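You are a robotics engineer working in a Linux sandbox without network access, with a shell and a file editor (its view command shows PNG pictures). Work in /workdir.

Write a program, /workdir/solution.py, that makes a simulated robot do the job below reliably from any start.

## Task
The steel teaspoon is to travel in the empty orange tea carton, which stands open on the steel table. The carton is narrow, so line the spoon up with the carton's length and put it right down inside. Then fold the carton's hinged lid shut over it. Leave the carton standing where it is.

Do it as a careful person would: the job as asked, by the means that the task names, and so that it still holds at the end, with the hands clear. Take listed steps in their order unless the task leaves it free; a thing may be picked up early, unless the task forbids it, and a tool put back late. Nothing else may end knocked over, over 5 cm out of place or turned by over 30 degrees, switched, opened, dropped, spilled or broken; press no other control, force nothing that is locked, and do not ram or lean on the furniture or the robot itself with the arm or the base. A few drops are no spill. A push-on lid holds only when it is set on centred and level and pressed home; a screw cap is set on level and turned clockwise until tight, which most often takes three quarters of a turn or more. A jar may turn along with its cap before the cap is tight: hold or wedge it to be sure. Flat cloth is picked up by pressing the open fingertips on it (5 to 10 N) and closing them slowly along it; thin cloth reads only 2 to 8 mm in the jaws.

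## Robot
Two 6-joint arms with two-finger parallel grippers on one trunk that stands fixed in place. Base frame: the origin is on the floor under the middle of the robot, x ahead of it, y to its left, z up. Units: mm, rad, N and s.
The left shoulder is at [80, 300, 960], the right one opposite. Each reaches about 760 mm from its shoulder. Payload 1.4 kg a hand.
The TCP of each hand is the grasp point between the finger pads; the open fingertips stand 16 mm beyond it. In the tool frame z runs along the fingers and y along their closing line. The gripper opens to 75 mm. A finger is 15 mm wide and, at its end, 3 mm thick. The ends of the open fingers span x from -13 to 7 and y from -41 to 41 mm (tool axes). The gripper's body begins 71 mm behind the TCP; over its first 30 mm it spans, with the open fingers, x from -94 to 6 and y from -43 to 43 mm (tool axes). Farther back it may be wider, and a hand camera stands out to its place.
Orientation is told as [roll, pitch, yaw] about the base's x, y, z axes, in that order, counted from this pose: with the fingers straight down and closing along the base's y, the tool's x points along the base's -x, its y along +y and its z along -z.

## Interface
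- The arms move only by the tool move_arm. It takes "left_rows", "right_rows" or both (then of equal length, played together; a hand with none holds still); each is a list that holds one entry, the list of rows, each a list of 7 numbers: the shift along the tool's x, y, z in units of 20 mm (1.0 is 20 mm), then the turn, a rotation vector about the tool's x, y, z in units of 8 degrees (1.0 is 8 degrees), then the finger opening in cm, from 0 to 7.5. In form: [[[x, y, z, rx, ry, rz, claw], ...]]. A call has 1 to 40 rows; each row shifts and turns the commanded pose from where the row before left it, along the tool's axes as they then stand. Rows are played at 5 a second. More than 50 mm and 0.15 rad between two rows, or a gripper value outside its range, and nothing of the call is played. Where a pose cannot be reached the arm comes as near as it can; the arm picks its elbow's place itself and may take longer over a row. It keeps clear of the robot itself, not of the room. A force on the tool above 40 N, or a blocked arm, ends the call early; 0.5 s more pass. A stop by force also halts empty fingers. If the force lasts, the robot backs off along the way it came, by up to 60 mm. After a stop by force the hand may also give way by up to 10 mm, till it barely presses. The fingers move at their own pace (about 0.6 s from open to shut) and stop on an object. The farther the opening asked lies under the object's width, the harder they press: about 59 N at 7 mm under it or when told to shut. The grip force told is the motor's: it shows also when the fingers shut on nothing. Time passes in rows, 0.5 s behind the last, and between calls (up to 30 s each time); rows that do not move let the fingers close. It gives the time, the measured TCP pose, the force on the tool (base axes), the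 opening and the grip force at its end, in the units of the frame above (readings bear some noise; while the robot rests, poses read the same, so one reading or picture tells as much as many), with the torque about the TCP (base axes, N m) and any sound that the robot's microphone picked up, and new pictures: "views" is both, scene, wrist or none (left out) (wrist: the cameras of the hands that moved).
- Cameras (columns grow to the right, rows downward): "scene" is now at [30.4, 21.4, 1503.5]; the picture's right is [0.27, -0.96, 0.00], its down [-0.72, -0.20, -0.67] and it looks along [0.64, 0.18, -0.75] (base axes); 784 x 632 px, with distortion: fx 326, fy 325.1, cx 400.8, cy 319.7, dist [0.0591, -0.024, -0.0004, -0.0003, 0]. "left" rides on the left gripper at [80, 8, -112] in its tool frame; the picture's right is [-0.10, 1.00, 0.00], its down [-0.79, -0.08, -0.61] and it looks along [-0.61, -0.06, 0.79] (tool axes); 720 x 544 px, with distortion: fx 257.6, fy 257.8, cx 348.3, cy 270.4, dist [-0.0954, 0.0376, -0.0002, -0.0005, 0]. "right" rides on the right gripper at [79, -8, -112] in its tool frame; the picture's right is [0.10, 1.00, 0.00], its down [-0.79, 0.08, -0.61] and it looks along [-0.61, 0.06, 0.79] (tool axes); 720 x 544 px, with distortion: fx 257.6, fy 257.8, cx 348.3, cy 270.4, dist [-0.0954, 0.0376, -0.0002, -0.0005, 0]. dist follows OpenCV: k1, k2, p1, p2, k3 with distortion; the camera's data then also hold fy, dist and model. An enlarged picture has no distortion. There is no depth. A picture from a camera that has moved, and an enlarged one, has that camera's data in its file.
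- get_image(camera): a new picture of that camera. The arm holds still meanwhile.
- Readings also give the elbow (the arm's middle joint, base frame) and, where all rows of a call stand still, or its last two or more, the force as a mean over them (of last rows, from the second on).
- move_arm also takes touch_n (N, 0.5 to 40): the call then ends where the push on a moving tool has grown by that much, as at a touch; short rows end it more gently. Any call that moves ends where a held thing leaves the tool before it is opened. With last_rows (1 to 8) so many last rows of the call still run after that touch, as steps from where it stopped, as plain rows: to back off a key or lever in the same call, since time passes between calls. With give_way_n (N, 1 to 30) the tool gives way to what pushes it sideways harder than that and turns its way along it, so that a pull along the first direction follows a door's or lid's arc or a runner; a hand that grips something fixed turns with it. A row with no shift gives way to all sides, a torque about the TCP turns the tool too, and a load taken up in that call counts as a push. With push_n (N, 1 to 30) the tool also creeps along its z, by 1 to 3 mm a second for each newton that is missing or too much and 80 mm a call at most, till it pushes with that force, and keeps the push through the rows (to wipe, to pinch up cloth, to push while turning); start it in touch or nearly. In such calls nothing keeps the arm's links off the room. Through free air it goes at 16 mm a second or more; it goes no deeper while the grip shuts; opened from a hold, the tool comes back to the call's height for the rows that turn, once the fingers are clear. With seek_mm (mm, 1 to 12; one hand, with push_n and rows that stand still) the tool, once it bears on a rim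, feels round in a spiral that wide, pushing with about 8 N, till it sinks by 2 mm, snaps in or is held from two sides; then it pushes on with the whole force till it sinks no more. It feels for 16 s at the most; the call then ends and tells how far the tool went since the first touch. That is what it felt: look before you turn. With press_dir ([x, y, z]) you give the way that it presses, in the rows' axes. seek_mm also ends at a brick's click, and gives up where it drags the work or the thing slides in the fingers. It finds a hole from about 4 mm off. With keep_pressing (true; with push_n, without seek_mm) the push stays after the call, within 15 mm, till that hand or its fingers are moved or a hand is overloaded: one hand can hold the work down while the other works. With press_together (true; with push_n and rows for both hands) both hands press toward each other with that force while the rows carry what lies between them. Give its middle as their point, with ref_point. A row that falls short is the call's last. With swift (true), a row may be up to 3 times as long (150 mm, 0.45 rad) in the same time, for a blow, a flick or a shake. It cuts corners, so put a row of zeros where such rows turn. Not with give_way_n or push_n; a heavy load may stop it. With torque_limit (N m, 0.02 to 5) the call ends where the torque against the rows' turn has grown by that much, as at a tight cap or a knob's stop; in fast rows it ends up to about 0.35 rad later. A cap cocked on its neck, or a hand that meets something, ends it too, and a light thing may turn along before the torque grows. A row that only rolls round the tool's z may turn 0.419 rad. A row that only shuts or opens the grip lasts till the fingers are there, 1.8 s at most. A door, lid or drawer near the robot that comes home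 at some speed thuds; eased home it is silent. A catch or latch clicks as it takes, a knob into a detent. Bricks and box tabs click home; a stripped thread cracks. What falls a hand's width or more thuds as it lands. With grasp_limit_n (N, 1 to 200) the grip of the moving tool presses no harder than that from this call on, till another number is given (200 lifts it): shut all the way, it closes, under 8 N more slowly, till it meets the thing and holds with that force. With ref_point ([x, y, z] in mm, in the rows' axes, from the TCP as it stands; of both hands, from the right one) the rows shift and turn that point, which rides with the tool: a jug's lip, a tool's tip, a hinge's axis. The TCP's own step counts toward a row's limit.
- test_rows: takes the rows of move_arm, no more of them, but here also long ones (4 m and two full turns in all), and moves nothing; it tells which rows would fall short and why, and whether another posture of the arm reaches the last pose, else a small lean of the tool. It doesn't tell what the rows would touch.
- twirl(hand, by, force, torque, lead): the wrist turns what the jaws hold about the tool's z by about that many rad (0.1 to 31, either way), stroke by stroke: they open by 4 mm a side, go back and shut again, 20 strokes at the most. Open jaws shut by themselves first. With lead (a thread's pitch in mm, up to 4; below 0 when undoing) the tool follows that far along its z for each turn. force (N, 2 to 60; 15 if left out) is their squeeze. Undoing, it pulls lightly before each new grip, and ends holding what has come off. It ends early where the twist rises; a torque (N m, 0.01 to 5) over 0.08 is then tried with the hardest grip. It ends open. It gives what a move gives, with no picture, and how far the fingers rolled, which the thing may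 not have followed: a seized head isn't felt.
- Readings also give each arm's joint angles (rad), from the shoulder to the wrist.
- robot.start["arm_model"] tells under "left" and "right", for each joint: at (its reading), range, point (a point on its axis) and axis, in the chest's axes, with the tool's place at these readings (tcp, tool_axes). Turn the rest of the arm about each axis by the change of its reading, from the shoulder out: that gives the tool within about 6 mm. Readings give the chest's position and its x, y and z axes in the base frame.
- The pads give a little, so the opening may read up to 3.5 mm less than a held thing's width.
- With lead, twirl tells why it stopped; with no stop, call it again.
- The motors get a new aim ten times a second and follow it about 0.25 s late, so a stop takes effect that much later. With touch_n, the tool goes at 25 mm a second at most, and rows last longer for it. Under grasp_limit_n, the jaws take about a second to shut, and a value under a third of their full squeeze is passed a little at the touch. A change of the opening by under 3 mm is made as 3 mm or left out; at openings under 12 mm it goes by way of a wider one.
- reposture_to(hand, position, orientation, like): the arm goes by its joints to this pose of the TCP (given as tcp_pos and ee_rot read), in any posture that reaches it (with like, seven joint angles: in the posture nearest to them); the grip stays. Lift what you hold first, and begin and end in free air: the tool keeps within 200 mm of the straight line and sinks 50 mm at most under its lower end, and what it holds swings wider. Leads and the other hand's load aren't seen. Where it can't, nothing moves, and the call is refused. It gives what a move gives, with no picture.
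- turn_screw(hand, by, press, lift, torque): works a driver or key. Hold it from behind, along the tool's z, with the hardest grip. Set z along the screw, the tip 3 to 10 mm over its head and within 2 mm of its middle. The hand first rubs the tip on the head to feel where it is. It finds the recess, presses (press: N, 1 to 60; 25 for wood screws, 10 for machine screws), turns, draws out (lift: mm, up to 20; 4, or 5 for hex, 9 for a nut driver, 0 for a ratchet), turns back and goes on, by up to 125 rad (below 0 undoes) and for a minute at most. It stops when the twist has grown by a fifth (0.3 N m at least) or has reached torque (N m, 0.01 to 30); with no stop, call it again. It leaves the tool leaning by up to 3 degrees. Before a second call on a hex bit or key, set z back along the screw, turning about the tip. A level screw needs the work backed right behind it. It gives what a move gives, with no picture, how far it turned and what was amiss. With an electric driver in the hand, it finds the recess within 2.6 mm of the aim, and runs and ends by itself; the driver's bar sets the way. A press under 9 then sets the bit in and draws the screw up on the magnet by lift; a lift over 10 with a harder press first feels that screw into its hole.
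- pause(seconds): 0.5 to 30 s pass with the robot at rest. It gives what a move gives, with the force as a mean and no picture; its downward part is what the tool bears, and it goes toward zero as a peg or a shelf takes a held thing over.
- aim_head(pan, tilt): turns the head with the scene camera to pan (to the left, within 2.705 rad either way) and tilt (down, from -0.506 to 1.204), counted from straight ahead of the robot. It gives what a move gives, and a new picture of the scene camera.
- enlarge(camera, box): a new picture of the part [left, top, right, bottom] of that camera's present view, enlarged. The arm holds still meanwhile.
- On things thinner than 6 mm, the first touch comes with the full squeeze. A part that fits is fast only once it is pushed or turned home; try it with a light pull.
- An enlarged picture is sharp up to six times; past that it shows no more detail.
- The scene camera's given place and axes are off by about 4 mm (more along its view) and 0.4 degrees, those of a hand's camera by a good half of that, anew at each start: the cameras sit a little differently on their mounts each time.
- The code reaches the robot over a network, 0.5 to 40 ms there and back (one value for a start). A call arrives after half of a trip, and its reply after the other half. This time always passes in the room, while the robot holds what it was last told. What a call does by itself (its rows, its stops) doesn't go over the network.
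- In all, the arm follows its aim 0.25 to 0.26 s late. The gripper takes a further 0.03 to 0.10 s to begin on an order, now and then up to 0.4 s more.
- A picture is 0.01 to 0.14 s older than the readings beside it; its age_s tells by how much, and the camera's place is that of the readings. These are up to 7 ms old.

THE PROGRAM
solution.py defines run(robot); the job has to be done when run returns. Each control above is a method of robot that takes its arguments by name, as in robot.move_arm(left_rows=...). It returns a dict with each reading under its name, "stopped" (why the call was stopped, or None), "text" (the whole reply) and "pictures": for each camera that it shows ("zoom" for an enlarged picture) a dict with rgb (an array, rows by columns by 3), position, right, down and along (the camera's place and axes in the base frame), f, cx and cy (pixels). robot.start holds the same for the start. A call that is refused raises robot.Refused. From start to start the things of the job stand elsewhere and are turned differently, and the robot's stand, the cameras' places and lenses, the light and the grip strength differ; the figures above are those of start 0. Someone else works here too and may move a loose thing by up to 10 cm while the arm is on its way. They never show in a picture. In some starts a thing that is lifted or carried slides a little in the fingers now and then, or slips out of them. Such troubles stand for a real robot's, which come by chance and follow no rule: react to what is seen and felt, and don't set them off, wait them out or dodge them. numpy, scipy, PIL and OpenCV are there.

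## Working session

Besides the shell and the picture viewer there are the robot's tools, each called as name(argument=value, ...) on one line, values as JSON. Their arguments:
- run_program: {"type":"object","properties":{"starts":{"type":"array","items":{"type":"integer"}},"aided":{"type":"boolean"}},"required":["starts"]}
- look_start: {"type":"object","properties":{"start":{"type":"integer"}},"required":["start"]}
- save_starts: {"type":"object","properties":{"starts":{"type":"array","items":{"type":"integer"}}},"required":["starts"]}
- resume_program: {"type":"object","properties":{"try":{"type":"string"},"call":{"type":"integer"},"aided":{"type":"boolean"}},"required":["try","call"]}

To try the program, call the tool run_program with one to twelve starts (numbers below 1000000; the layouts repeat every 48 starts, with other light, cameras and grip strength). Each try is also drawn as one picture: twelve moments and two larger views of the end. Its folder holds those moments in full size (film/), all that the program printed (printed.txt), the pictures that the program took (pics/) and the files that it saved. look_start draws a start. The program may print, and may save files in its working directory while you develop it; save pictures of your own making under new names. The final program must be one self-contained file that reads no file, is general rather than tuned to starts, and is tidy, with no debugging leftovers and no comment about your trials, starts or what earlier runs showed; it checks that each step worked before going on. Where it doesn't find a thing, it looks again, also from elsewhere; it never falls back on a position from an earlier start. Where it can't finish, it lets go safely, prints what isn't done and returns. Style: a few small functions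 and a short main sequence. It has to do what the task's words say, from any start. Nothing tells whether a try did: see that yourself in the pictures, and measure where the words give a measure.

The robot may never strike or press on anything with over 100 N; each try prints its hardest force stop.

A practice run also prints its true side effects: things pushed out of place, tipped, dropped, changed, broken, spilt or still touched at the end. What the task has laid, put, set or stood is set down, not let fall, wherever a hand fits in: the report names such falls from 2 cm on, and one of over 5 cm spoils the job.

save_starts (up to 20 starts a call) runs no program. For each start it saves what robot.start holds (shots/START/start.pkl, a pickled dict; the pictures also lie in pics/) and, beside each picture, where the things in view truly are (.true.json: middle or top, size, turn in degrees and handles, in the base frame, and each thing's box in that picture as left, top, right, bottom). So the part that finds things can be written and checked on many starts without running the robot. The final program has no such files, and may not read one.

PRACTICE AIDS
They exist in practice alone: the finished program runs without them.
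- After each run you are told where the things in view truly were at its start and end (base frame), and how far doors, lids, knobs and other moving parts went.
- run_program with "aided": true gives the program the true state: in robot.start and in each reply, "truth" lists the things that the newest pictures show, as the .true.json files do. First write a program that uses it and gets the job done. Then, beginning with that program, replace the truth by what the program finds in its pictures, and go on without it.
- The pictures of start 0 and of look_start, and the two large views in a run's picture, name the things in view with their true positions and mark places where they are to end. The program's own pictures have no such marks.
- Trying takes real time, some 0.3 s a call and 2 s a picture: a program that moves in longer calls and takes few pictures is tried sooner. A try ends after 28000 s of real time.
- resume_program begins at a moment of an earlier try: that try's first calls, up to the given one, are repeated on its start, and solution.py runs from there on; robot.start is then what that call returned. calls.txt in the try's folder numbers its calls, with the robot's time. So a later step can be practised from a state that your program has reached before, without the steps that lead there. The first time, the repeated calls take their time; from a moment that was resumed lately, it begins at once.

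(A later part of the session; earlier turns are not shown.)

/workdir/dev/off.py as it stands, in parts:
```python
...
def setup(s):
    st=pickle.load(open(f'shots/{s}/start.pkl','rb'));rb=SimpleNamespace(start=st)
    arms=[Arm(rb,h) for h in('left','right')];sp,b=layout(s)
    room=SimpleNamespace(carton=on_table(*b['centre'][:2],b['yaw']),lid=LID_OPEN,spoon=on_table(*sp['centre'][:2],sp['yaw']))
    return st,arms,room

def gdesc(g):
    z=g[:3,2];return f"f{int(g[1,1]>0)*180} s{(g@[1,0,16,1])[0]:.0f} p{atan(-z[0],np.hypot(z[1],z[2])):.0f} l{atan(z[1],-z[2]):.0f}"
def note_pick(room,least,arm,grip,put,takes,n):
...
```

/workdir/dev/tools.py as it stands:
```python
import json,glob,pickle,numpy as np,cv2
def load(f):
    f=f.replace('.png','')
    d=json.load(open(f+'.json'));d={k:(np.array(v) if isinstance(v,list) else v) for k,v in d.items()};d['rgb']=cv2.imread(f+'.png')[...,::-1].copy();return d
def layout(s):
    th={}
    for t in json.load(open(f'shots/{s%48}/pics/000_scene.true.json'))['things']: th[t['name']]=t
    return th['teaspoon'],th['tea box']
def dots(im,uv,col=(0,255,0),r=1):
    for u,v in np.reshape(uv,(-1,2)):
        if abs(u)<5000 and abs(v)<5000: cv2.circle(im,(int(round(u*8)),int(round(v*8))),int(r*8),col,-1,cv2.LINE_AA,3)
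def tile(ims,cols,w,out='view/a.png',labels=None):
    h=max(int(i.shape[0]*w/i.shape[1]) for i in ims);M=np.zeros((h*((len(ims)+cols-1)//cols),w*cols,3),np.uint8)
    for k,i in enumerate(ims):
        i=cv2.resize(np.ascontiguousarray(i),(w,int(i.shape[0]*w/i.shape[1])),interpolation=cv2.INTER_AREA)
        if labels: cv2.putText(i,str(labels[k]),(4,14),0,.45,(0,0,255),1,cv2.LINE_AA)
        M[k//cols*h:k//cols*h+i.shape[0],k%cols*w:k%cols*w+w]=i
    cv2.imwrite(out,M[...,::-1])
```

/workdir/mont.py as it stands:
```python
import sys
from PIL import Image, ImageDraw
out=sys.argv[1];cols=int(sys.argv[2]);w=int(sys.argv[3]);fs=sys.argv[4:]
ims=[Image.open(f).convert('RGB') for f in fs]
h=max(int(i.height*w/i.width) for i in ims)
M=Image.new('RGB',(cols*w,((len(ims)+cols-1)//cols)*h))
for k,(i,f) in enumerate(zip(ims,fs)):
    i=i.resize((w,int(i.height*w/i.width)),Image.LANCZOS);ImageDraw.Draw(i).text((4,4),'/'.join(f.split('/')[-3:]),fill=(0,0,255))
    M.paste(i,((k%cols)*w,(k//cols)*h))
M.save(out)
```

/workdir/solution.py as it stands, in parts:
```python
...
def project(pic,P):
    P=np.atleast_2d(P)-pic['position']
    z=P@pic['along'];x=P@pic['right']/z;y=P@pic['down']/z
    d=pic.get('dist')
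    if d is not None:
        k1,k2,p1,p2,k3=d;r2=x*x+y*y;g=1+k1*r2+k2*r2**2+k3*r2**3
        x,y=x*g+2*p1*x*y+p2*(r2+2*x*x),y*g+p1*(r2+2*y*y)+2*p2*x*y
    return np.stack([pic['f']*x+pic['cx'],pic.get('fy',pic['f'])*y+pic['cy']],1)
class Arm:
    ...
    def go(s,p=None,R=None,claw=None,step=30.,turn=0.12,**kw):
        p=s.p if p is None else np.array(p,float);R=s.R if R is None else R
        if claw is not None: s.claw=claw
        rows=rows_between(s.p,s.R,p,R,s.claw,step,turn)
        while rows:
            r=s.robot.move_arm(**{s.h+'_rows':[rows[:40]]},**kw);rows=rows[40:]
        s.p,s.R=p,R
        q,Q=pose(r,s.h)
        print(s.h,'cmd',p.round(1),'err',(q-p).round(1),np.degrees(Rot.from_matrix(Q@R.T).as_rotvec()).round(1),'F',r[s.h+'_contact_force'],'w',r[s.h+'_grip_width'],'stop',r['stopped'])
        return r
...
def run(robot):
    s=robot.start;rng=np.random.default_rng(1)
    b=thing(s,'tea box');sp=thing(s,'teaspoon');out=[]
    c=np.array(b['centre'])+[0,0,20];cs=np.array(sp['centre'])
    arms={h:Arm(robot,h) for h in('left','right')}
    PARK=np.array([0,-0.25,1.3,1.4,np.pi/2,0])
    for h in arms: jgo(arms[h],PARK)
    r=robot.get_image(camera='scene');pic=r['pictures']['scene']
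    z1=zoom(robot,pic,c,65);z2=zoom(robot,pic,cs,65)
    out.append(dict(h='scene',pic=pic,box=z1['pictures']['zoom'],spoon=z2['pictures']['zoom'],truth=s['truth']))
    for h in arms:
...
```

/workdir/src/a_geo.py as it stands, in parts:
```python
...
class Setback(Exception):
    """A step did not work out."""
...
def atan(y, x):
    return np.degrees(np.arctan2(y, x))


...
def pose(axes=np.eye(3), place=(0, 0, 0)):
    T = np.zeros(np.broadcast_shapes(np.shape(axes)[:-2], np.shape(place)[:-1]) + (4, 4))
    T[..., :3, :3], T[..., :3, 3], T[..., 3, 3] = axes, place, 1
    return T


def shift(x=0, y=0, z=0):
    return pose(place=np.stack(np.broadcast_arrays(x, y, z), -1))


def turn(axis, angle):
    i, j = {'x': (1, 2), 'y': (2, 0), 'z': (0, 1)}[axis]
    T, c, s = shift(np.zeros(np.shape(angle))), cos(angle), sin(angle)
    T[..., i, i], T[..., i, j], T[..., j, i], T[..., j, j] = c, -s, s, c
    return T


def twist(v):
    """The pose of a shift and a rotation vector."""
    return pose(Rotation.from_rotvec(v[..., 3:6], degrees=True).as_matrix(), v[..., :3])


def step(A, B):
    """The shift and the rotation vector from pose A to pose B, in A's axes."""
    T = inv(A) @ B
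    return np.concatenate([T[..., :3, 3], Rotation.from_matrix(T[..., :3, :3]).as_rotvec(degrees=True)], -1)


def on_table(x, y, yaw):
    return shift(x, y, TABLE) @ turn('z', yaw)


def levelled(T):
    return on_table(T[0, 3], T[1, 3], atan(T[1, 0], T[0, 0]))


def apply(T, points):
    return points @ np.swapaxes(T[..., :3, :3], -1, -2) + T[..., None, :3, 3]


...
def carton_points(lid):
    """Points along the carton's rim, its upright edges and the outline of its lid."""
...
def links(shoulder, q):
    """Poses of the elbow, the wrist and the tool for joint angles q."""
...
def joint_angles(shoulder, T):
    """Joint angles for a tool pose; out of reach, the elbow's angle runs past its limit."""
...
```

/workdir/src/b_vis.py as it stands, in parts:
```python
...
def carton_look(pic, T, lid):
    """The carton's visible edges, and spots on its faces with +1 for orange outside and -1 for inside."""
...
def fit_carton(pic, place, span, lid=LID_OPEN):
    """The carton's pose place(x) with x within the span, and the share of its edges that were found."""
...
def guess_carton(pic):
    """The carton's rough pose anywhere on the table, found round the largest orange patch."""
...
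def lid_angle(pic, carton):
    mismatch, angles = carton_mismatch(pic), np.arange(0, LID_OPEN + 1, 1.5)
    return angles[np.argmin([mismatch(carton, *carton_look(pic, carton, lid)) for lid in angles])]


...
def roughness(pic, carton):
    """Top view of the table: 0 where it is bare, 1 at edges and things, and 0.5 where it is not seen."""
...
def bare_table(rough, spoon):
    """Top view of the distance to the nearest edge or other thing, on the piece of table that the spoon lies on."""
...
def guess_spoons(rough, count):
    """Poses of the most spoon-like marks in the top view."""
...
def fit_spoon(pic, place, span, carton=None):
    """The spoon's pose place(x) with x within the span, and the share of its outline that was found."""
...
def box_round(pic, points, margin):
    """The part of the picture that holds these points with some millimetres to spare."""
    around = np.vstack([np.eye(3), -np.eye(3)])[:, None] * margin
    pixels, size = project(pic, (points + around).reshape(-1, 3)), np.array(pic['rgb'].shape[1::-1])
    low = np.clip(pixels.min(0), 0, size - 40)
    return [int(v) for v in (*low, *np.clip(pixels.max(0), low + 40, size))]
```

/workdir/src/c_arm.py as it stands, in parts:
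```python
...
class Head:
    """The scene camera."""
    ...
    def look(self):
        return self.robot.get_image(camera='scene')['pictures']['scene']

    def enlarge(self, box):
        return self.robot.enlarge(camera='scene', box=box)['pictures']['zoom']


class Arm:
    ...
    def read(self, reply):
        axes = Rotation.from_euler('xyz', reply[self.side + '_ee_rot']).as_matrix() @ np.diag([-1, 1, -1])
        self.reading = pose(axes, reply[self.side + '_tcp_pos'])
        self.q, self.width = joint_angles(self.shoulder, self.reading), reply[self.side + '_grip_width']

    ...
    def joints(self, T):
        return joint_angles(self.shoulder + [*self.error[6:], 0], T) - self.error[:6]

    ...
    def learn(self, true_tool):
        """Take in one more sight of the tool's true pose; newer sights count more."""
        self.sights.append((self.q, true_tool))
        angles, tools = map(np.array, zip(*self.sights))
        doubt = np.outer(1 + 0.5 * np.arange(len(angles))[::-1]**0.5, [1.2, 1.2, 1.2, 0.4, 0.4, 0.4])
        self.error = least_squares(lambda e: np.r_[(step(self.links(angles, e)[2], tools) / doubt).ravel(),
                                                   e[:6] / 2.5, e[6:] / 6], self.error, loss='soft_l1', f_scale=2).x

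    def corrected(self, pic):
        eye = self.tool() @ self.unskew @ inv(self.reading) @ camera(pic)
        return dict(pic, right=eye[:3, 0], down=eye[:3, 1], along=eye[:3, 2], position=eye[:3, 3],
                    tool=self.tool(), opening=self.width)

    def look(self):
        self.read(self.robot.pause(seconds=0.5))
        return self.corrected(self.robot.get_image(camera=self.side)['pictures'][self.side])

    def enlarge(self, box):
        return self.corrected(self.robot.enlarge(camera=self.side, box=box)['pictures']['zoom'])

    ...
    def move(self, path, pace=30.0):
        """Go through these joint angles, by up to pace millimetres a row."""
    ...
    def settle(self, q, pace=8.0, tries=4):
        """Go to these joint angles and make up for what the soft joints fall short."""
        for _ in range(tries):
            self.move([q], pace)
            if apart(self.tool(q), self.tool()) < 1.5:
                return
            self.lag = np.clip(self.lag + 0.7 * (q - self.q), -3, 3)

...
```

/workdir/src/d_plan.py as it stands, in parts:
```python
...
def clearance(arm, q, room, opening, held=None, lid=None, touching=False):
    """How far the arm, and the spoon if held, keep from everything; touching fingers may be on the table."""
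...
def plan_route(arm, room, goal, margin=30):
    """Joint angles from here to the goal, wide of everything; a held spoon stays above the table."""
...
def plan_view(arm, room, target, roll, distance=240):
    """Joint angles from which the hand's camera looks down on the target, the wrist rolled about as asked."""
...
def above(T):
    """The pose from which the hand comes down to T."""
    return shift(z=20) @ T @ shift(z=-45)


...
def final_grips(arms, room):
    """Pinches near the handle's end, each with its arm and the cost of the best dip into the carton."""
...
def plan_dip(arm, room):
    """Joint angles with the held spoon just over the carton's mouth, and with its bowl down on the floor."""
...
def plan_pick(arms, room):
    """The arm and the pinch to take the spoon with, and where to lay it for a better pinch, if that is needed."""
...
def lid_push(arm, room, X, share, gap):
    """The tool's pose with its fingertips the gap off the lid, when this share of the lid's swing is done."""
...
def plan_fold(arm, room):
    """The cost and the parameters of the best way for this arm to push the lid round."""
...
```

```bash
cd /workdir && cat > src/e_task.py <<'EOF'


# ---------------------------------------------------------------- finding things

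def travel(arm, room, goal):
    arm.lag = np.zeros(6)
    if abs(goal - arm.q).max() > 3:
        arm.move(plan_route(arm, room, goal))


def sight_carton(eye, room, around=None):
    """Measure the carton's pose in an enlarged picture; tells whether it was found."""
    pic = eye.look()
    rough = guess_carton(pic) if around is None else around
    close = eye.enlarge(box_round(pic, apply(rough, carton_points(LID_OPEN)), 35))
    T, quality = fit_carton(close, lambda x: rough @ shift(*x.T[:3]) @ turn('z', x.T[3]), np.array([16, 16, 8, 8.0]), room.lid)
    note_carton(close, T, quality, room.lid)  # dev
    if quality > 0.7:
        ray = T[:3, 3] - close['position']
        room.carton = levelled(shift(*ray * (TABLE - T[2, 3]) / ray[2]) @ T)
    return quality > 0.7


def find_carton(head, room):
    for pan in (None, 0.2, -0.2, 0.6):
        if pan is not None:
            head.robot.aim_head(pan=pan, tilt=0.85)
        if sight_carton(head, room):
            return
    raise Setback('the carton was not found')


def sight_hand(arm, room, span):
    """The carton's pose as the hand's camera has it, or None."""
    pic, tool = arm.look(), arm.tool()
    seen, quality = fit_carton(pic, lambda x: tool @ twist(x) @ inv(tool) @ room.carton, np.array(span, float), room.lid)
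    note_sight(arm, room, pic, seen, quality)  # dev
    return seen if quality > 0.7 else None


def calibrate(arm, room):
    """Learn the arm's errors from sights of the carton."""
    arm.sights, arm.error = [], np.zeros(8)
    for roll in (-50, 50, 0, 80, -80):
        travel(arm, room, plan_view(arm, room, room.carton[:3, 3] + [0, 0, 70], roll * arm.sign))
        seen = sight_hand(arm, room, [10, 10, 10, 4, 4, 4] if arm.sights else [18, 18, 14, 8, 8, 8])
        if seen is not None:
            arm.learn(room.carton @ inv(seen) @ arm.tool())
        if len(arm.sights) == 3:
            return
    raise Setback(f'the {arm.side} camera does not see the carton where it was')


def refit_spoon(eye, pic, room, rough):
    """The spoon's pose near a rough one, from an enlarged picture, or None."""
    close = eye.enlarge(box_round(pic, apply(rough, SPOON_POINTS), 40))
    T, quality = fit_spoon(close, lambda x: rough @ shift(*x.T[:2]) @ turn('z', x.T[2]), np.array([25, 18, 14.0]), room.carton)
    note_spoon(close, room, T, quality)  # dev
    return T if quality > 0.6 else None


def sight_spoon(eye, room):
    pic = eye.look()
    rough = roughness(pic, room.carton)
    for guess in guess_spoons(rough, 3):
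        spoon = refit_spoon(eye, pic, room, guess)
        if spoon is not None:
            room.spoon = spoon
            return True
    return False


def find_spoon(head, arms, room):
    """Look for the spoon from the head, and then from the hands, behind the carton above all."""
    if sight_spoon(head, room):
        return True
    home = room.carton[:3, 3]
    behind = home + 130 * (home * [1, 1, 0]) / norm(home[:2])
    for target, arm in product((behind, np.array([520, -100, TABLE])), arms[::-1]):
        travel(arm, room, plan_view(arm, room, target, 0, 280))
        found = sight_spoon(arm, room)
        travel(arm, room, PARKED)
        if found:
            return True
    return False


# ---------------------------------------------------------------- the job

def check_hold(arm):
    """Measure how the spoon now sits in the fingers."""
    pic = arm.look()
    if not 2.5 < arm.width < 14:
        raise Setback('the spoon is not in the fingers')
    tip = arm.tool() @ shift(1, 0, 14)
    close = arm.enlarge(box_round(pic, apply(arm.tool() @ arm.held, SPOON_POINTS), 25))
    T, quality = fit_spoon(close, lambda x: tip @ twist(x) @ inv(tip) @ arm.tool() @ arm.held, np.array([8, 1.5, 4, 4, 15, 4.0]))
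    note_hold(arm, close, T, quality)  # dev


def pick(arm, room, grip):
    arm.grip(WIDE)
    travel(arm, room, arm.joints(above(room.spoon @ grip)))
    spoon = refit_spoon(arm, arm.look(), room, room.spoon)
    if spoon is None:
        raise Setback('the spoon is not where it was')
    room.spoon, T = spoon, spoon @ grip
    arm.grip(NARROW)
    arm.settle(arm.joints(shift(z=8) @ T @ shift(z=-6)))
    arm.move([arm.joints(shift(z=-3) @ T)], 4)
    arm.grip(SHUT)
    arm.held = inv(grip)
    arm.move([arm.joints(above(T))], 10)
    check_hold(arm)


def lay(arm, room, T):
    travel(arm, room, arm.joints(above(T)))
    arm.settle(arm.joints(shift(z=10) @ T))
    arm.move([arm.joints(shift(z=-1) @ T)], 4)
    arm.grip(NARROW)
    arm.held = None
    arm.move([arm.joints(above(T))], 10)


def lower_into_carton(arm, room):
    mouth, bottom = (inv(room.carton) @ arm.tool(q) for q in plan_dip(arm, room))
    travel(arm, room, arm.joints(room.carton @ mouth))
    check_hold(arm)
    seen = sight_hand(arm, room, [6, 6, 6, 2, 2, 2])
    if seen is not None:
        arm.learn(room.carton @ inv(seen) @ arm.tool())
    way = np.linspace(arm.joints(room.carton @ mouth), arm.joints(room.carton @ bottom), 6)
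    for q in way[:-1]:
        arm.settle(q, tries=2)
    arm.settle(way[-1])
    note_in(arm, room)  # dev
    arm.grip(LOOSE)
    arm.held = None
    note_in(arm, room)  # dev
    for q in way[-2::-1]:
        arm.settle(q, tries=1)


def fold_lid(arms, room):
    _, arm, x = min((plan_fold(arm, room) for arm in arms), key=lambda plan: plan[0])
    arm.grip(SHUT)
    travel(arm, room, arm.joints(lid_push(arm, room, x, 0, 18)))
    for share in np.linspace(0, 0.9, 7):
        arm.settle(arm.joints(lid_push(arm, room, x, share, 1)), 5, tries=1)
    arm.move([arm.joints(lid_push(arm, room, x, 1, gap)) for gap in (0, -4)], 1.5)
    arm.move([arm.joints(lid_push(arm, room, x, 1, 20))], 8)
    travel(arm, room, PARKED)


def run(robot):
    head, arms = Head(robot), [Arm(robot, 'left'), Arm(robot, 'right')]
    room = SimpleNamespace(carton=None, lid=LID_OPEN, spoon=None, bare=None, grips=None)
    for arm in arms:
        arm.opening = WIDE
        arm.move([PARKED])
    find_carton(head, room)
    for arm in arms:
        calibrate(arm, room)
        travel(arm, room, PARKED)
    room.grips = final_grips(arms, room)
    for _ in range(4):
        if not find_spoon(head, arms, room):
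            raise Setback('no spoon')
        room.bare = bare_table(roughness(head.look(), room.carton), room.spoon)
        arm, grip, put = plan_pick(arms, room)
        pick(arm, room, grip)
        if put is None:
            lower_into_carton(arm, room)
        else:
            lay(arm, room, put)
        travel(arm, room, PARKED)
        if put is None:
            break
    fold_lid(arms, room)
    pic = head.look()
    close = head.enlarge(box_round(pic, apply(room.carton, carton_points(LID_OPEN)), 35))
    log('lid', lid_angle(close, room.carton))  # dev
EOF
cat > src/z_dev.py <<'EOF'


import json,pickle,time,traceback
DEV=SimpleNamespace(truth={},n=0,calls=0,t0=time.process_time(),f=None,robot=None,brief=[])
def log(*a,brief=False):
    t=' '.join(str(v) for v in a)
    DEV.f.write(f'[{DEV.calls}] {t}\n');DEV.f.flush()
    if brief: DEV.brief.append(t)
def r1(v,n=1): return np.round(np.asarray(v,float),n).tolist()
def true_pose(name):
    t=DEV.truth.get(name)
    if t is None: return None
    return on_table(*t['centre'][:2],t['yaw'])
def rel(room_carton,T):
    S,C=true_pose('teaspoon'),true_pose('tea box')
    if S is None or C is None: return ''
    t=DEV.truth['teaspoon']
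    est=C@inv(room_carton)@T
    c=(est@[0,0,7,1])[:3]
    return f"err {r1(c-t['centre'])} yaw {(atan(est[1,0],est[0,0])-t['yaw']+180)%360-180:.1f} tilt est {np.degrees(np.arccos(est[2,2])):.0f} true {t.get('tilt')}"
def overlay(pic,P,name,extra=None):
    DEV.n+=1;im=np.ascontiguousarray(pic['rgb'][...,::-1])
    pickle.dump(({k:v for k,v in pic.items() if k!='rgb'},cv2.imencode('.png',im)[1],extra,dict(DEV.truth)),open(f'd{DEV.n:02d}_{name}.pkl','wb'))
    for u,v in project(pic,P):
        if abs(u)<3000 and abs(v)<3000: cv2.circle(im,(int(u*8),int(v*8)),8,(0,255,0),-1,cv2.LINE_AA,3)
    cv2.imwrite(f'o{DEV.n:02d}_{name}.jpg',im);return f'o{DEV.n:02d}'
def note_move(arm,rows,r):
    d=step(arm.aim,arm.reading);want=links(arm.shoulder,joint_angles(arm.shoulder,arm.aim)-arm.lag)[2]
    odd=[l for l in r['text'].split('\n') if not l.startswith(('left_','right_','time_s','chest','head pan','truth')) and l.strip() and 'played' not in l][:3]
    log('   mv',arm.side[0],len(rows),r1(arm.tool()[:3,3],0),'miss',r1(arm.reading[:3,3]-want[:3,3]),f'{norm(step(want,arm.reading)[3:]):.1f}','F',r1(r[arm.side+'_contact_force'],0),'w',arm.width,r['stopped'] or '',[o[:150] for o in odd if 'heard' in o or 'reach' in o or 'short' in o] or '')
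    if r['stopped']: log('STOP',r['stopped'],brief=True)
def note_carton(pic,T,q,lid):
    C=true_pose('tea box');log('carton',overlay(pic,apply(T,carton_look(pic,T,lid)[0]),'carton',dict(T=T,lid=lid)),f'q{q:.2f}',r1(T[:3,3]),'' if C is None else r1(step(C,T)))
def note_sight(arm,room,pic,seen,q):
    log('sight',arm.side,overlay(pic,apply(seen,carton_look(pic,seen,room.lid)[0]),'sight',dict(T=seen,lid=room.lid,prior=room.carton)),f'q{q:.2f}','tool off',r1(step(arm.tool(),room.carton@inv(seen)@arm.tool())),'carton',r1(step(room.carton,seen)))
def note_spoon(pic,room,T,q):
    log('spoon','wrist' if 'tool' in pic else 'head',overlay(pic,apply(T,SPOON_OUTLINE[0]),'spoon',dict(T=T,carton=room.carton)),f'q{q:.2f}',r1(T[:2,3]),rel(room.carton,T))
def note_hold(arm,pic,T,q):
    tip=shift(1,0,14)
    log('hold',overlay(pic,apply(T,SPOON_OUTLINE[0]),'hold',dict(T=T,held=arm.held)),f'q{q:.2f}','w',arm.width,r1(step(np.eye(4),inv(tip)@inv(arm.tool())@T@inv(arm.held)@tip)),'nominal',rel(DEV.room.carton,arm.tool()@arm.held),'| fit',rel(DEV.room.carton,T))
def gdesc(g):
    z=g[:3,2];return f"f{int(g[1,1]>0)*180} s{(g@[1,0,16,1])[0]:.0f} p{atan(-z[0],np.hypot(z[1],z[2])):.0f} l{atan(z[1],-z[2]):.0f}"
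def note_pick(room,least,arm,grip,put,takes,n):
    DEV.room=room
    log(f"PICK {least:.0f} (dir {takes[:,0].min():.0f} best {min(g[2] for g in room.grips):.0f} n{n}) {arm.side[0]} {gdesc(grip)}",'' if put is None else r1(put[:2,3],0),brief=True)
def note_dip(arm,room,x,c,end,way,wc,bottom): log(f'DIP {c:.0f} way {wc:.0f} end {end}',r1(x,0),'clear',r1(clearance(arm,bottom+way*np.linspace(0,1,7)[:,None],room,LOOSE,arm.held),0),brief=True)
def note_fold(arm,x,c): log(f'fold {arm.side[0]} {c:.0f}',r1(x,0))
def note_in(arm,room):
    if not DEV.aided: return
    pic=arm.look();S,C=true_pose('teaspoon'),true_pose('tea box');t=DEV.truth.get('teaspoon')
    if arm.held is not None: log('in',overlay(pic,apply(arm.tool()@arm.held,SPOON_OUTLINE[0]),'in'),rel(room.carton,arm.tool()@arm.held))
    log('  spoon in carton',r1(apply(inv(C),np.array([t['centre']]))[0]),t.get('tilt'),'carton',DEV.truth['tea box']['centre'],DEV.truth['tea box']['yaw'])
class Spy:
    def __init__(s,robot): s.robot=robot;s.start=robot.start;s.take(robot.start)
    def take(s,r):
        for t in r.get('truth') or []: DEV.truth[t['name']]=t
    def __getattr__(s,k):
        f=getattr(s.robot,k)
        if k=='Refused': return f
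        def g(**kw):
            DEV.calls+=1;r=f(**kw);s.take(r);return r
        return g
real_run=run
def run(robot):
    DEV.f=open('log.txt','w');DEV.aided='truth' in robot.start
    try: real_run(Spy(robot))
    except Exception as e:
        log(traceback.format_exc());log('CRASH',repr(e),brief=True)
    log(f'cpu {time.process_time()-DEV.t0:.0f} calls {DEV.calls}',brief=True)
    print(' | '.join(DEV.brief)[-700:])
EOF
cat > build.py <<'EOF'
import sys,glob
parts=[open(f).read() for f in sorted(glob.glob('src/[a-y]_*.py'))]
s=''.join(parts)
if sys.argv[1:]==['final']: s=''.join(l for l in s.splitlines(True) if not l.rstrip().endswith('# dev'))
else: s+=open('src/z_dev.py').read()+''.join(open(f).read() for f in sys.argv[1:])
open('solution.py','w').write(s);compile(s,'solution.py','exec');print(len(s.splitlines()),'lines')
EOF
python build.py
```

```text
1020 lines
```

run_program(starts=[20,3], aided=true)

```text
start 20: the program ran to its end; ended at 69 s after 40 calls; force stops 0; side effects: none; picture: runs/013_start20/film.png
truly, at the start (base frame, mm): teaspoon middle [456.0, -234.0, 911.0], turned 57.0 degrees; tea box middle [531.0, -30.0, 954.0], turned -7.0 degrees; tea box lid middle [536.0, 7.0, 1036.0], turned to 105.0 degrees (shut 0.0, open 105.0); red jar lid middle [548.0, 339.0, 907.0], turned -90.0 degrees; can opener head middle [245.0, 643.0, 917.0], slid to -0.0 (shut 0.0, open 100.0)
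truly, at the end (base frame, mm): teaspoon middle [393.0, -311.0, 911.0], turned 57.0 degrees; tea box middle [531.0, -30.0, 954.0], turned -7.0 degrees; tea box lid middle [536.0, 7.0, 1036.0], turned to 105.0 degrees (shut 0.0, open 105.0); red jar lid middle [548.0, 339.0, 907.0], turned -90.0 degrees; dish brush middle [465.0, -590.0, 733.0], turned -87.0 degrees; can opener head middle [245.0, 643.0, 917.0], slid to -0.0 (shut 0.0, open 100.0)
truly, parts that move: tea box lid turns from 0 (shut) to 105 (open) degrees: 105 at the start, 105 to 105 on the way, 105 at the end; can opener head slides from 0 (shut) to 100 (open) mm: -0 at the start, -0 to -0 on the way, -0 at the end; can opener crank turns from 0 (shut) to 360 (open) degrees: 0 at the start, 0 to 0 on the way, 0 at the end
PICK 41 (dir 41 best 36 n2001) r f0 s-53 p-16 l-0  | CRASH Setback('the spoon is not in the fingers') | cpu 9 calls 40

start 3: the program ran to its end; ended at 46 s after 19 calls; force stops 0; side effects: none; picture: runs/013_start3/film.png
truly, at the start (base frame, mm): teaspoon middle [672.0, -182.0, 911.0], turned 128.0 degrees; tea box middle [631.0, 95.0, 954.0], turned 42.0 degrees; tea box lid middle [606.0, 123.0, 1036.0], turned to 105.0 degrees (shut 0.0, open 105.0); can opener head middle [295.0, 643.0, 917.0], slid to -0.0 (shut 0.0, open 100.0); red jar lid middle [727.0, 400.0, 907.0], turned -90.0 degrees
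truly, at the end (base frame, mm): teaspoon middle [672.0, -182.0, 911.0], turned 128.0 degrees; tea box middle [631.0, 95.0, 954.0], turned 42.0 degrees; tea box lid middle [606.0, 123.0, 1036.0], turned to 105.0 degrees (shut 0.0, open 105.0); red jar lid middle [727.0, 400.0, 907.0], turned -90.0 degrees
truly, parts that move: tea box lid turns from 0 (shut) to 105 (open) degrees: 105 at the start, 105 to 105 on the way, 105 at the end; can opener head slides from 0 (shut) to 100 (open) mm: -0 at the start, -0 to -0 on the way, -0 at the end
CRASH Setback('the left camera does not see the carton where it was') | cpu 3 calls 19
```

```bash
cd /workdir && cut -c1-210 runs/013_start20/log.txt | head -50; cut -c1-210 runs/013_start3/log.txt | head -24; ls runs/013_start3
```

```text
[1]    mv l 7 [319.0, 302.0, 1175.0] miss [-0.2, 1.7, -3.6] 1.1 F [-0.0, -1.0, -1.0] w 40.0  
[2]    mv r 10 [318.0, -300.0, 1172.0] miss [-1.0, -0.3, -6.7] 1.4 F [1.0, -0.0, -2.0] w 40.0  
[4] carton o01 q0.93 [527.1, -27.7, 902.4] [-4.2, 1.9, -1.6, 0.0, 0.0, -0.0]
[5]    mv l 13 [459.0, 36.0, 1135.0] miss [-0.2, 1.0, 3.1] 0.7 F [-7.0, 4.0, -7.0] w 40.0  
[7] sight left o02 q0.88 tool off [1.3, 9.3, -6.8, -1.3, 1.0, -0.1] carton [14.9, -9.4, 2.4, -0.4, -1.5, 0.1]
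[8]    mv l 28 [424.0, -42.0, 1065.0] miss [-0.7, 0.9, 1.9] 0.8 F [-2.0, 3.0, -1.0] w 40.0  
[10] sight left o03 q0.92 tool off [-1.4, -2.6, 6.8, 1.5, -0.8, 0.5] carton [2.5, 1.4, 10.3, 0.1, -1.7, 0.6]
[11]    mv l 26 [463.0, 50.0, 1130.0] miss [-1.0, 0.9, 3.6] 1.0 F [-5.0, 2.0, -4.0] w 40.0  
[13] sight left o04 q0.87 tool off [1.3, -2.1, -2.4, -0.3, -1.0, 0.0] carton [-1.8, -2.0, -2.7, -0.7, 0.5, -0.6]
[14]    mv l 13 [305.0, 300.0, 1176.0] miss [-1.2, 0.4, 0.8] 0.6 F [-1.0, -0.0, 0.0] w 40.0  
[15]    mv r 13 [496.0, -67.0, 1091.0] miss [-0.0, -0.2, 0.6] 0.9 F [-7.0, -3.0, -6.0] w 40.0  
[17] sight right o05 q0.90 tool off [4.0, -7.9, 6.9, 4.5, 0.3, 3.2] carton [7.3, 13.1, 14.1, 2.4, -2.9, 4.1]
[18]    mv r 19 [466.0, -36.0, 1082.0] miss [3.4, -0.4, -0.0] 0.7 F [-5.0, -4.0, -5.0] w 40.0  
[20] sight right o06 q0.85 tool off [3.8, 3.5, -0.8, 0.8, -0.5, 0.4] carton [1.2, 2.1, 0.8, -0.7, 0.6, 0.5]
[21]    mv r 13 [492.0, -75.0, 1080.0] miss [-0.1, 2.3, -7.0] 1.3 F [0.0, -0.0, -1.0] w 40.0  
[23] sight right o07 q0.93 tool off [-2.6, 5.8, 2.1, 0.3, 0.6, -0.1] carton [0.4, -4.9, 0.2, 0.5, -0.5, 0.0]
[24]    mv r 13 [317.0, -300.0, 1172.0] miss [1.7, 1.7, 1.3] 0.4 F [2.0, 1.0, 2.0] w 40.0  
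[26] spoon head o08 q0.83 [452.7, -231.2] err [2.0, 0.4, 0.0] yaw -0.1 tilt est 0 true 0
[27] PICK 41 (dir 41 best 36 n2001) r f0 s-53 p-16 l-0 
[28]    mv r 3 [317.0, -300.0, 1172.0] miss [1.6, 1.6, 1.1] 0.4 F [2.0, 1.0, 1.0] w 40.0  
[29]    mv r 22 [414.0, -291.0, 986.0] miss [-0.4, 0.3, 2.1] 0.8 F [-2.0, 1.0, -0.0] w 40.0  
[32] spoon wrist o09 q0.66 [451.9, -238.8] err [1.1, -7.2, 0.0] yaw -2.0 tilt est 0 true 0
[33]    mv r 3 [414.0, -291.0, 986.0] miss [-0.3, 0.3, 2.0] 0.6 F [-2.0, 1.0, -0.0] w 22.0  
[34]    mv r 8 [418.0, -291.0, 939.0] miss [0.2, -2.3, 4.4] 0.7 F [0.0, -2.0, 1.0] w 22.0  
[35]    mv r 2 [417.0, -288.0, 934.0] miss [0.2, -0.1, 0.0] 0.1 F [0.0, -1.0, 1.0] w 22.0  
[36]    mv r 6 [423.0, -287.0, 923.0] miss [4.1, -0.2, 6.0] 1.3 F [0.0, -1.0, 3.0] w 22.0  
[37]    mv r 3 [421.0, -287.0, 922.0] miss [2.9, 0.2, 4.7] 1.2 F [0.0, -1.0, 2.0] w 0.0  
[38]    mv r 8 [411.0, -293.0, 975.0] miss [-0.1, 4.4, -9.2] 1.5 F [-0.0, 0.0, -3.0] w 0.0  
[40] Traceback (most recent call last):
  File "solution.py", line 1016, in run
    try: real_run(Spy(robot))
         ~~~~~~~~^^^^^^^^^^^^
  File "solution.py", line 939, in run
    pick(arm, room, grip)
    ~~~~^^^^^^^^^^^^^^^^^
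  File "solution.py", line 881, in pick
    check_hold(arm)
    ~~~~~~~~~~^^^^^
  File "solution.py", line 861, in check_hold
    raise Setback('the spoon is not in the fingers')
<run_path>.Setback: the spoon is not in the fingers

[40] CRASH Setback('the spoon is not in the fingers')
[40] cpu 9 calls 40
[1]    mv l 12 [321.0, 301.0, 1178.0] miss [1.4, 0.8, -0.4] 0.3 F [0.0, 0.0, -1.0] w 40.0  
[2]    mv r 12 [321.0, -301.0, 1176.0] miss [1.9, -0.6, -2.4] 0.5 F [-0.0, 1.0, -3.0] w 40.0  
[4] carton o01 q0.97 [620.9, 98.4, 907.5] [-5.2, 9.3, 3.5, 0.0, 0.0, 0.5]
[5]    mv l 13 [540.0, 135.0, 1127.0] miss [-0.1, 2.9, 1.6] 0.4 F [2.0, 0.0, 1.0] w 40.0  
[7] sight left o02 q0.59 tool off [0.6, -8.6, 0.3, -3.5, -1.2, 0.7] carton [-2.2, -7.7, 1.0, -3.7, -0.0, -0.5]
[8]    mv l 31 [553.0, 115.0, 1132.0] miss [0.9, 2.0, -1.9] 0.5 F [-0.0, 1.0, -2.0] w 40.0  
[10] sight left o03 q0.57 tool off [-5.8, 8.7, 0.6, 3.2, 1.7, 0.5] carton [-0.4, -5.5, -1.0, -3.3, 1.0, -0.9]
[11]    mv l 31 [540.0, 132.0, 1121.0] miss [1.3, -1.8, -5.3] 0.6 F [0.0, -0.0, -1.0] w 40.0  
[13] sight left o04 q0.64 tool off [2.7, -8.5, 1.6, -3.6, -0.7, 1.1] carton [1.0, -6.1, 2.2, -3.8, -0.3, 0.0]
[14]    mv l 34 [544.0, 5.0, 1097.0] miss [0.7, 0.2, 3.4] 0.8 F [-2.0, 6.0, -2.0] w 40.0  
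[16] sight left o05 q0.86 tool off [0.5, -4.0, -10.4, -0.5, 0.7, -0.3] carton [4.9, -6.2, -5.4, 0.6, 0.7, -0.3]
[17]    mv l 35 [535.0, 136.0, 1126.0] miss [-0.9, 0.1, 3.8] 0.7 F [-4.0, 0.0, -2.0] w 40.0  
[19] sight left o06 q0.68 tool off [0.3, -11.4, 5.8, -2.4, -0.3, 1.3] carton [-3.5, 1.8, 2.3, -2.6, -0.2, 0.6]
[19] Traceback (most recent call last):
  File "solution.py", line 1016, in run
    try: real_run(Spy(robot))
         ~~~~~~~~^^^^^^^^^^^^
  File "solution.py", line 931, in run
    calibrate(arm, room)
    ~~~~~~~~~^^^^^^^^^^^
  File "solution.py", line 818, in calibrate
    raise Setback(f'the {arm.side} camera does not see the carton where it was')
<run_path>.Setback: the left camera does not see the carton where it was

calls.txt
d01_carton.pkl
d02_sight.pkl
d03_sight.pkl
d04_sight.pkl
d05_sight.pkl
d06_sight.pkl
film
film.png
log.txt
o01_carton.jpg
o02_sight.jpg
o03_sight.jpg
o04_sight.jpg
o05_sight.jpg
o06_sight.jpg
pics
printed.txt
solution.py
```

```bash
cd /workdir && python mont.py view/a.png 4 480 runs/013_start20/o0[2-9]*.jpg runs/013_start3/o0[2356]*.jpg
```

```text
(no output)
```

View /workdir/view/a.png

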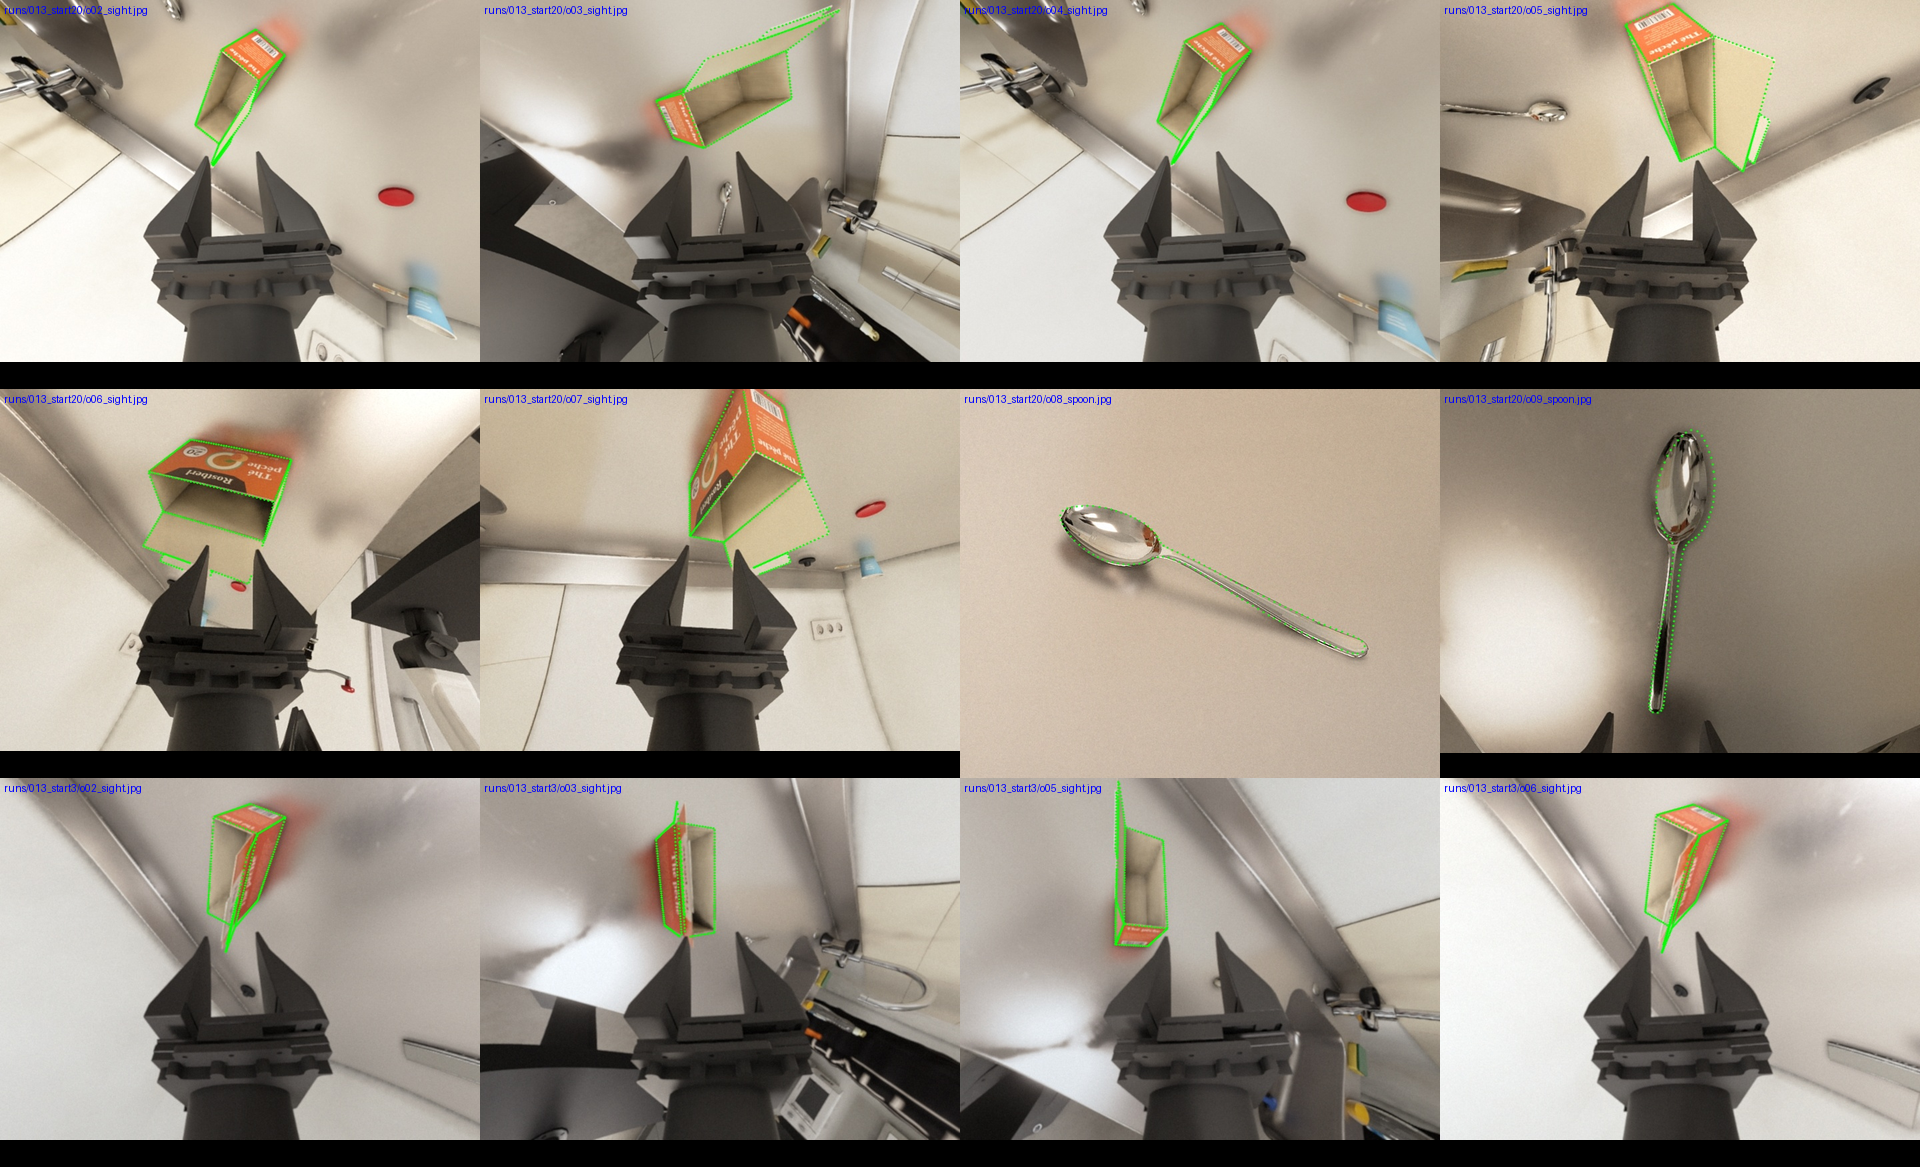

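```bash
cd /workdir && ls runs/012_start16/*.pkl && cat > t.py <<'EOF'
exec(open('dev/off.py').read())
OUT=[]
for s in (16,12,27):
    D=pickle.load(open(f'runs/012_start{s}/data.pkl','rb'));st,arms,room=setup(s)
    for arm in arms:
        rec=[]
        for o in D:
            if o['h']!=arm.side or o['name']!='box': continue
            arm.reading=pose(o['pose'][1],o['pose'][0]);arm.q=joint_angles(arm.shoulder,arm.reading);arm.width=o['w']
            pic=arm.corrected(o['pic']);tool=arm.tool()
            res=[fit_carton(pic,lambda x: tool@twist(x)@inv(tool)@room.carton,np.array([14,14,14,7,7,7.])) for _ in range(3)]
            seen,q=max(res,key=lambda r:r[1])
            rec.append((arm.q,room.carton@inv(seen)@tool,q,np.degrees(o['cmd'])))
        OUT.append((s,arm.side,rec));print(s,arm.side,np.round([r[2] for r in rec],2),(inv(arm.unskew))[:3,3].round(1))
pickle.dump(OUT,open('cal.pkl','wb'))
EOF
python t.py
cat > t2.py <<'EOF'
exec(open('dev/off.py').read())
np.set_printoptions(precision=1,suppress=True,linewidth=160)
for s,h,rec in pickle.load(open('cal.pkl','rb')):
    sh=np.array([60,300 if h=='left' else -300,960.]);rec=[r for r in rec if r[2]>.72]
    Q=np.array([r[0] for r in rec]);T=np.array([r[1] for r in rec]);J=joint_angles(sh,T)-Q
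    f=lambda e:step(links(sh,Q+e[:6])[2],T)
    e=least_squares(lambda e:(f(e)/[1,1,1,.3,.3,.3]).ravel(),np.zeros(6)).x
    print(s,h,e,'rms',f(e).std(0))
    if s!=27:
        for q,j,r in zip(Q,J,f(e)): print('  ',q.round(),j-e,r)
EOF
python t2.py
```

```text
ls: cannot access 'runs/012_start16/*.pkl': No such file or directory
Traceback (most recent call last):
  File "/workdir/t.py", line 3, in <module>
    for s in range(int(sys.argv[1]),48,2):
                       ~~~~~~~~^^^
IndexError: list index out of range
Traceback (most recent call last):
  File "/workdir/t2.py", line 3, in <module>
    for s,h,rec in pickle.load(open('cal.pkl','rb')):
                               ~~~~^^^^^^^^^^^^^^^^
FileNotFoundError: [Errno 2] No such file or directory: 'cal.pkl'
```

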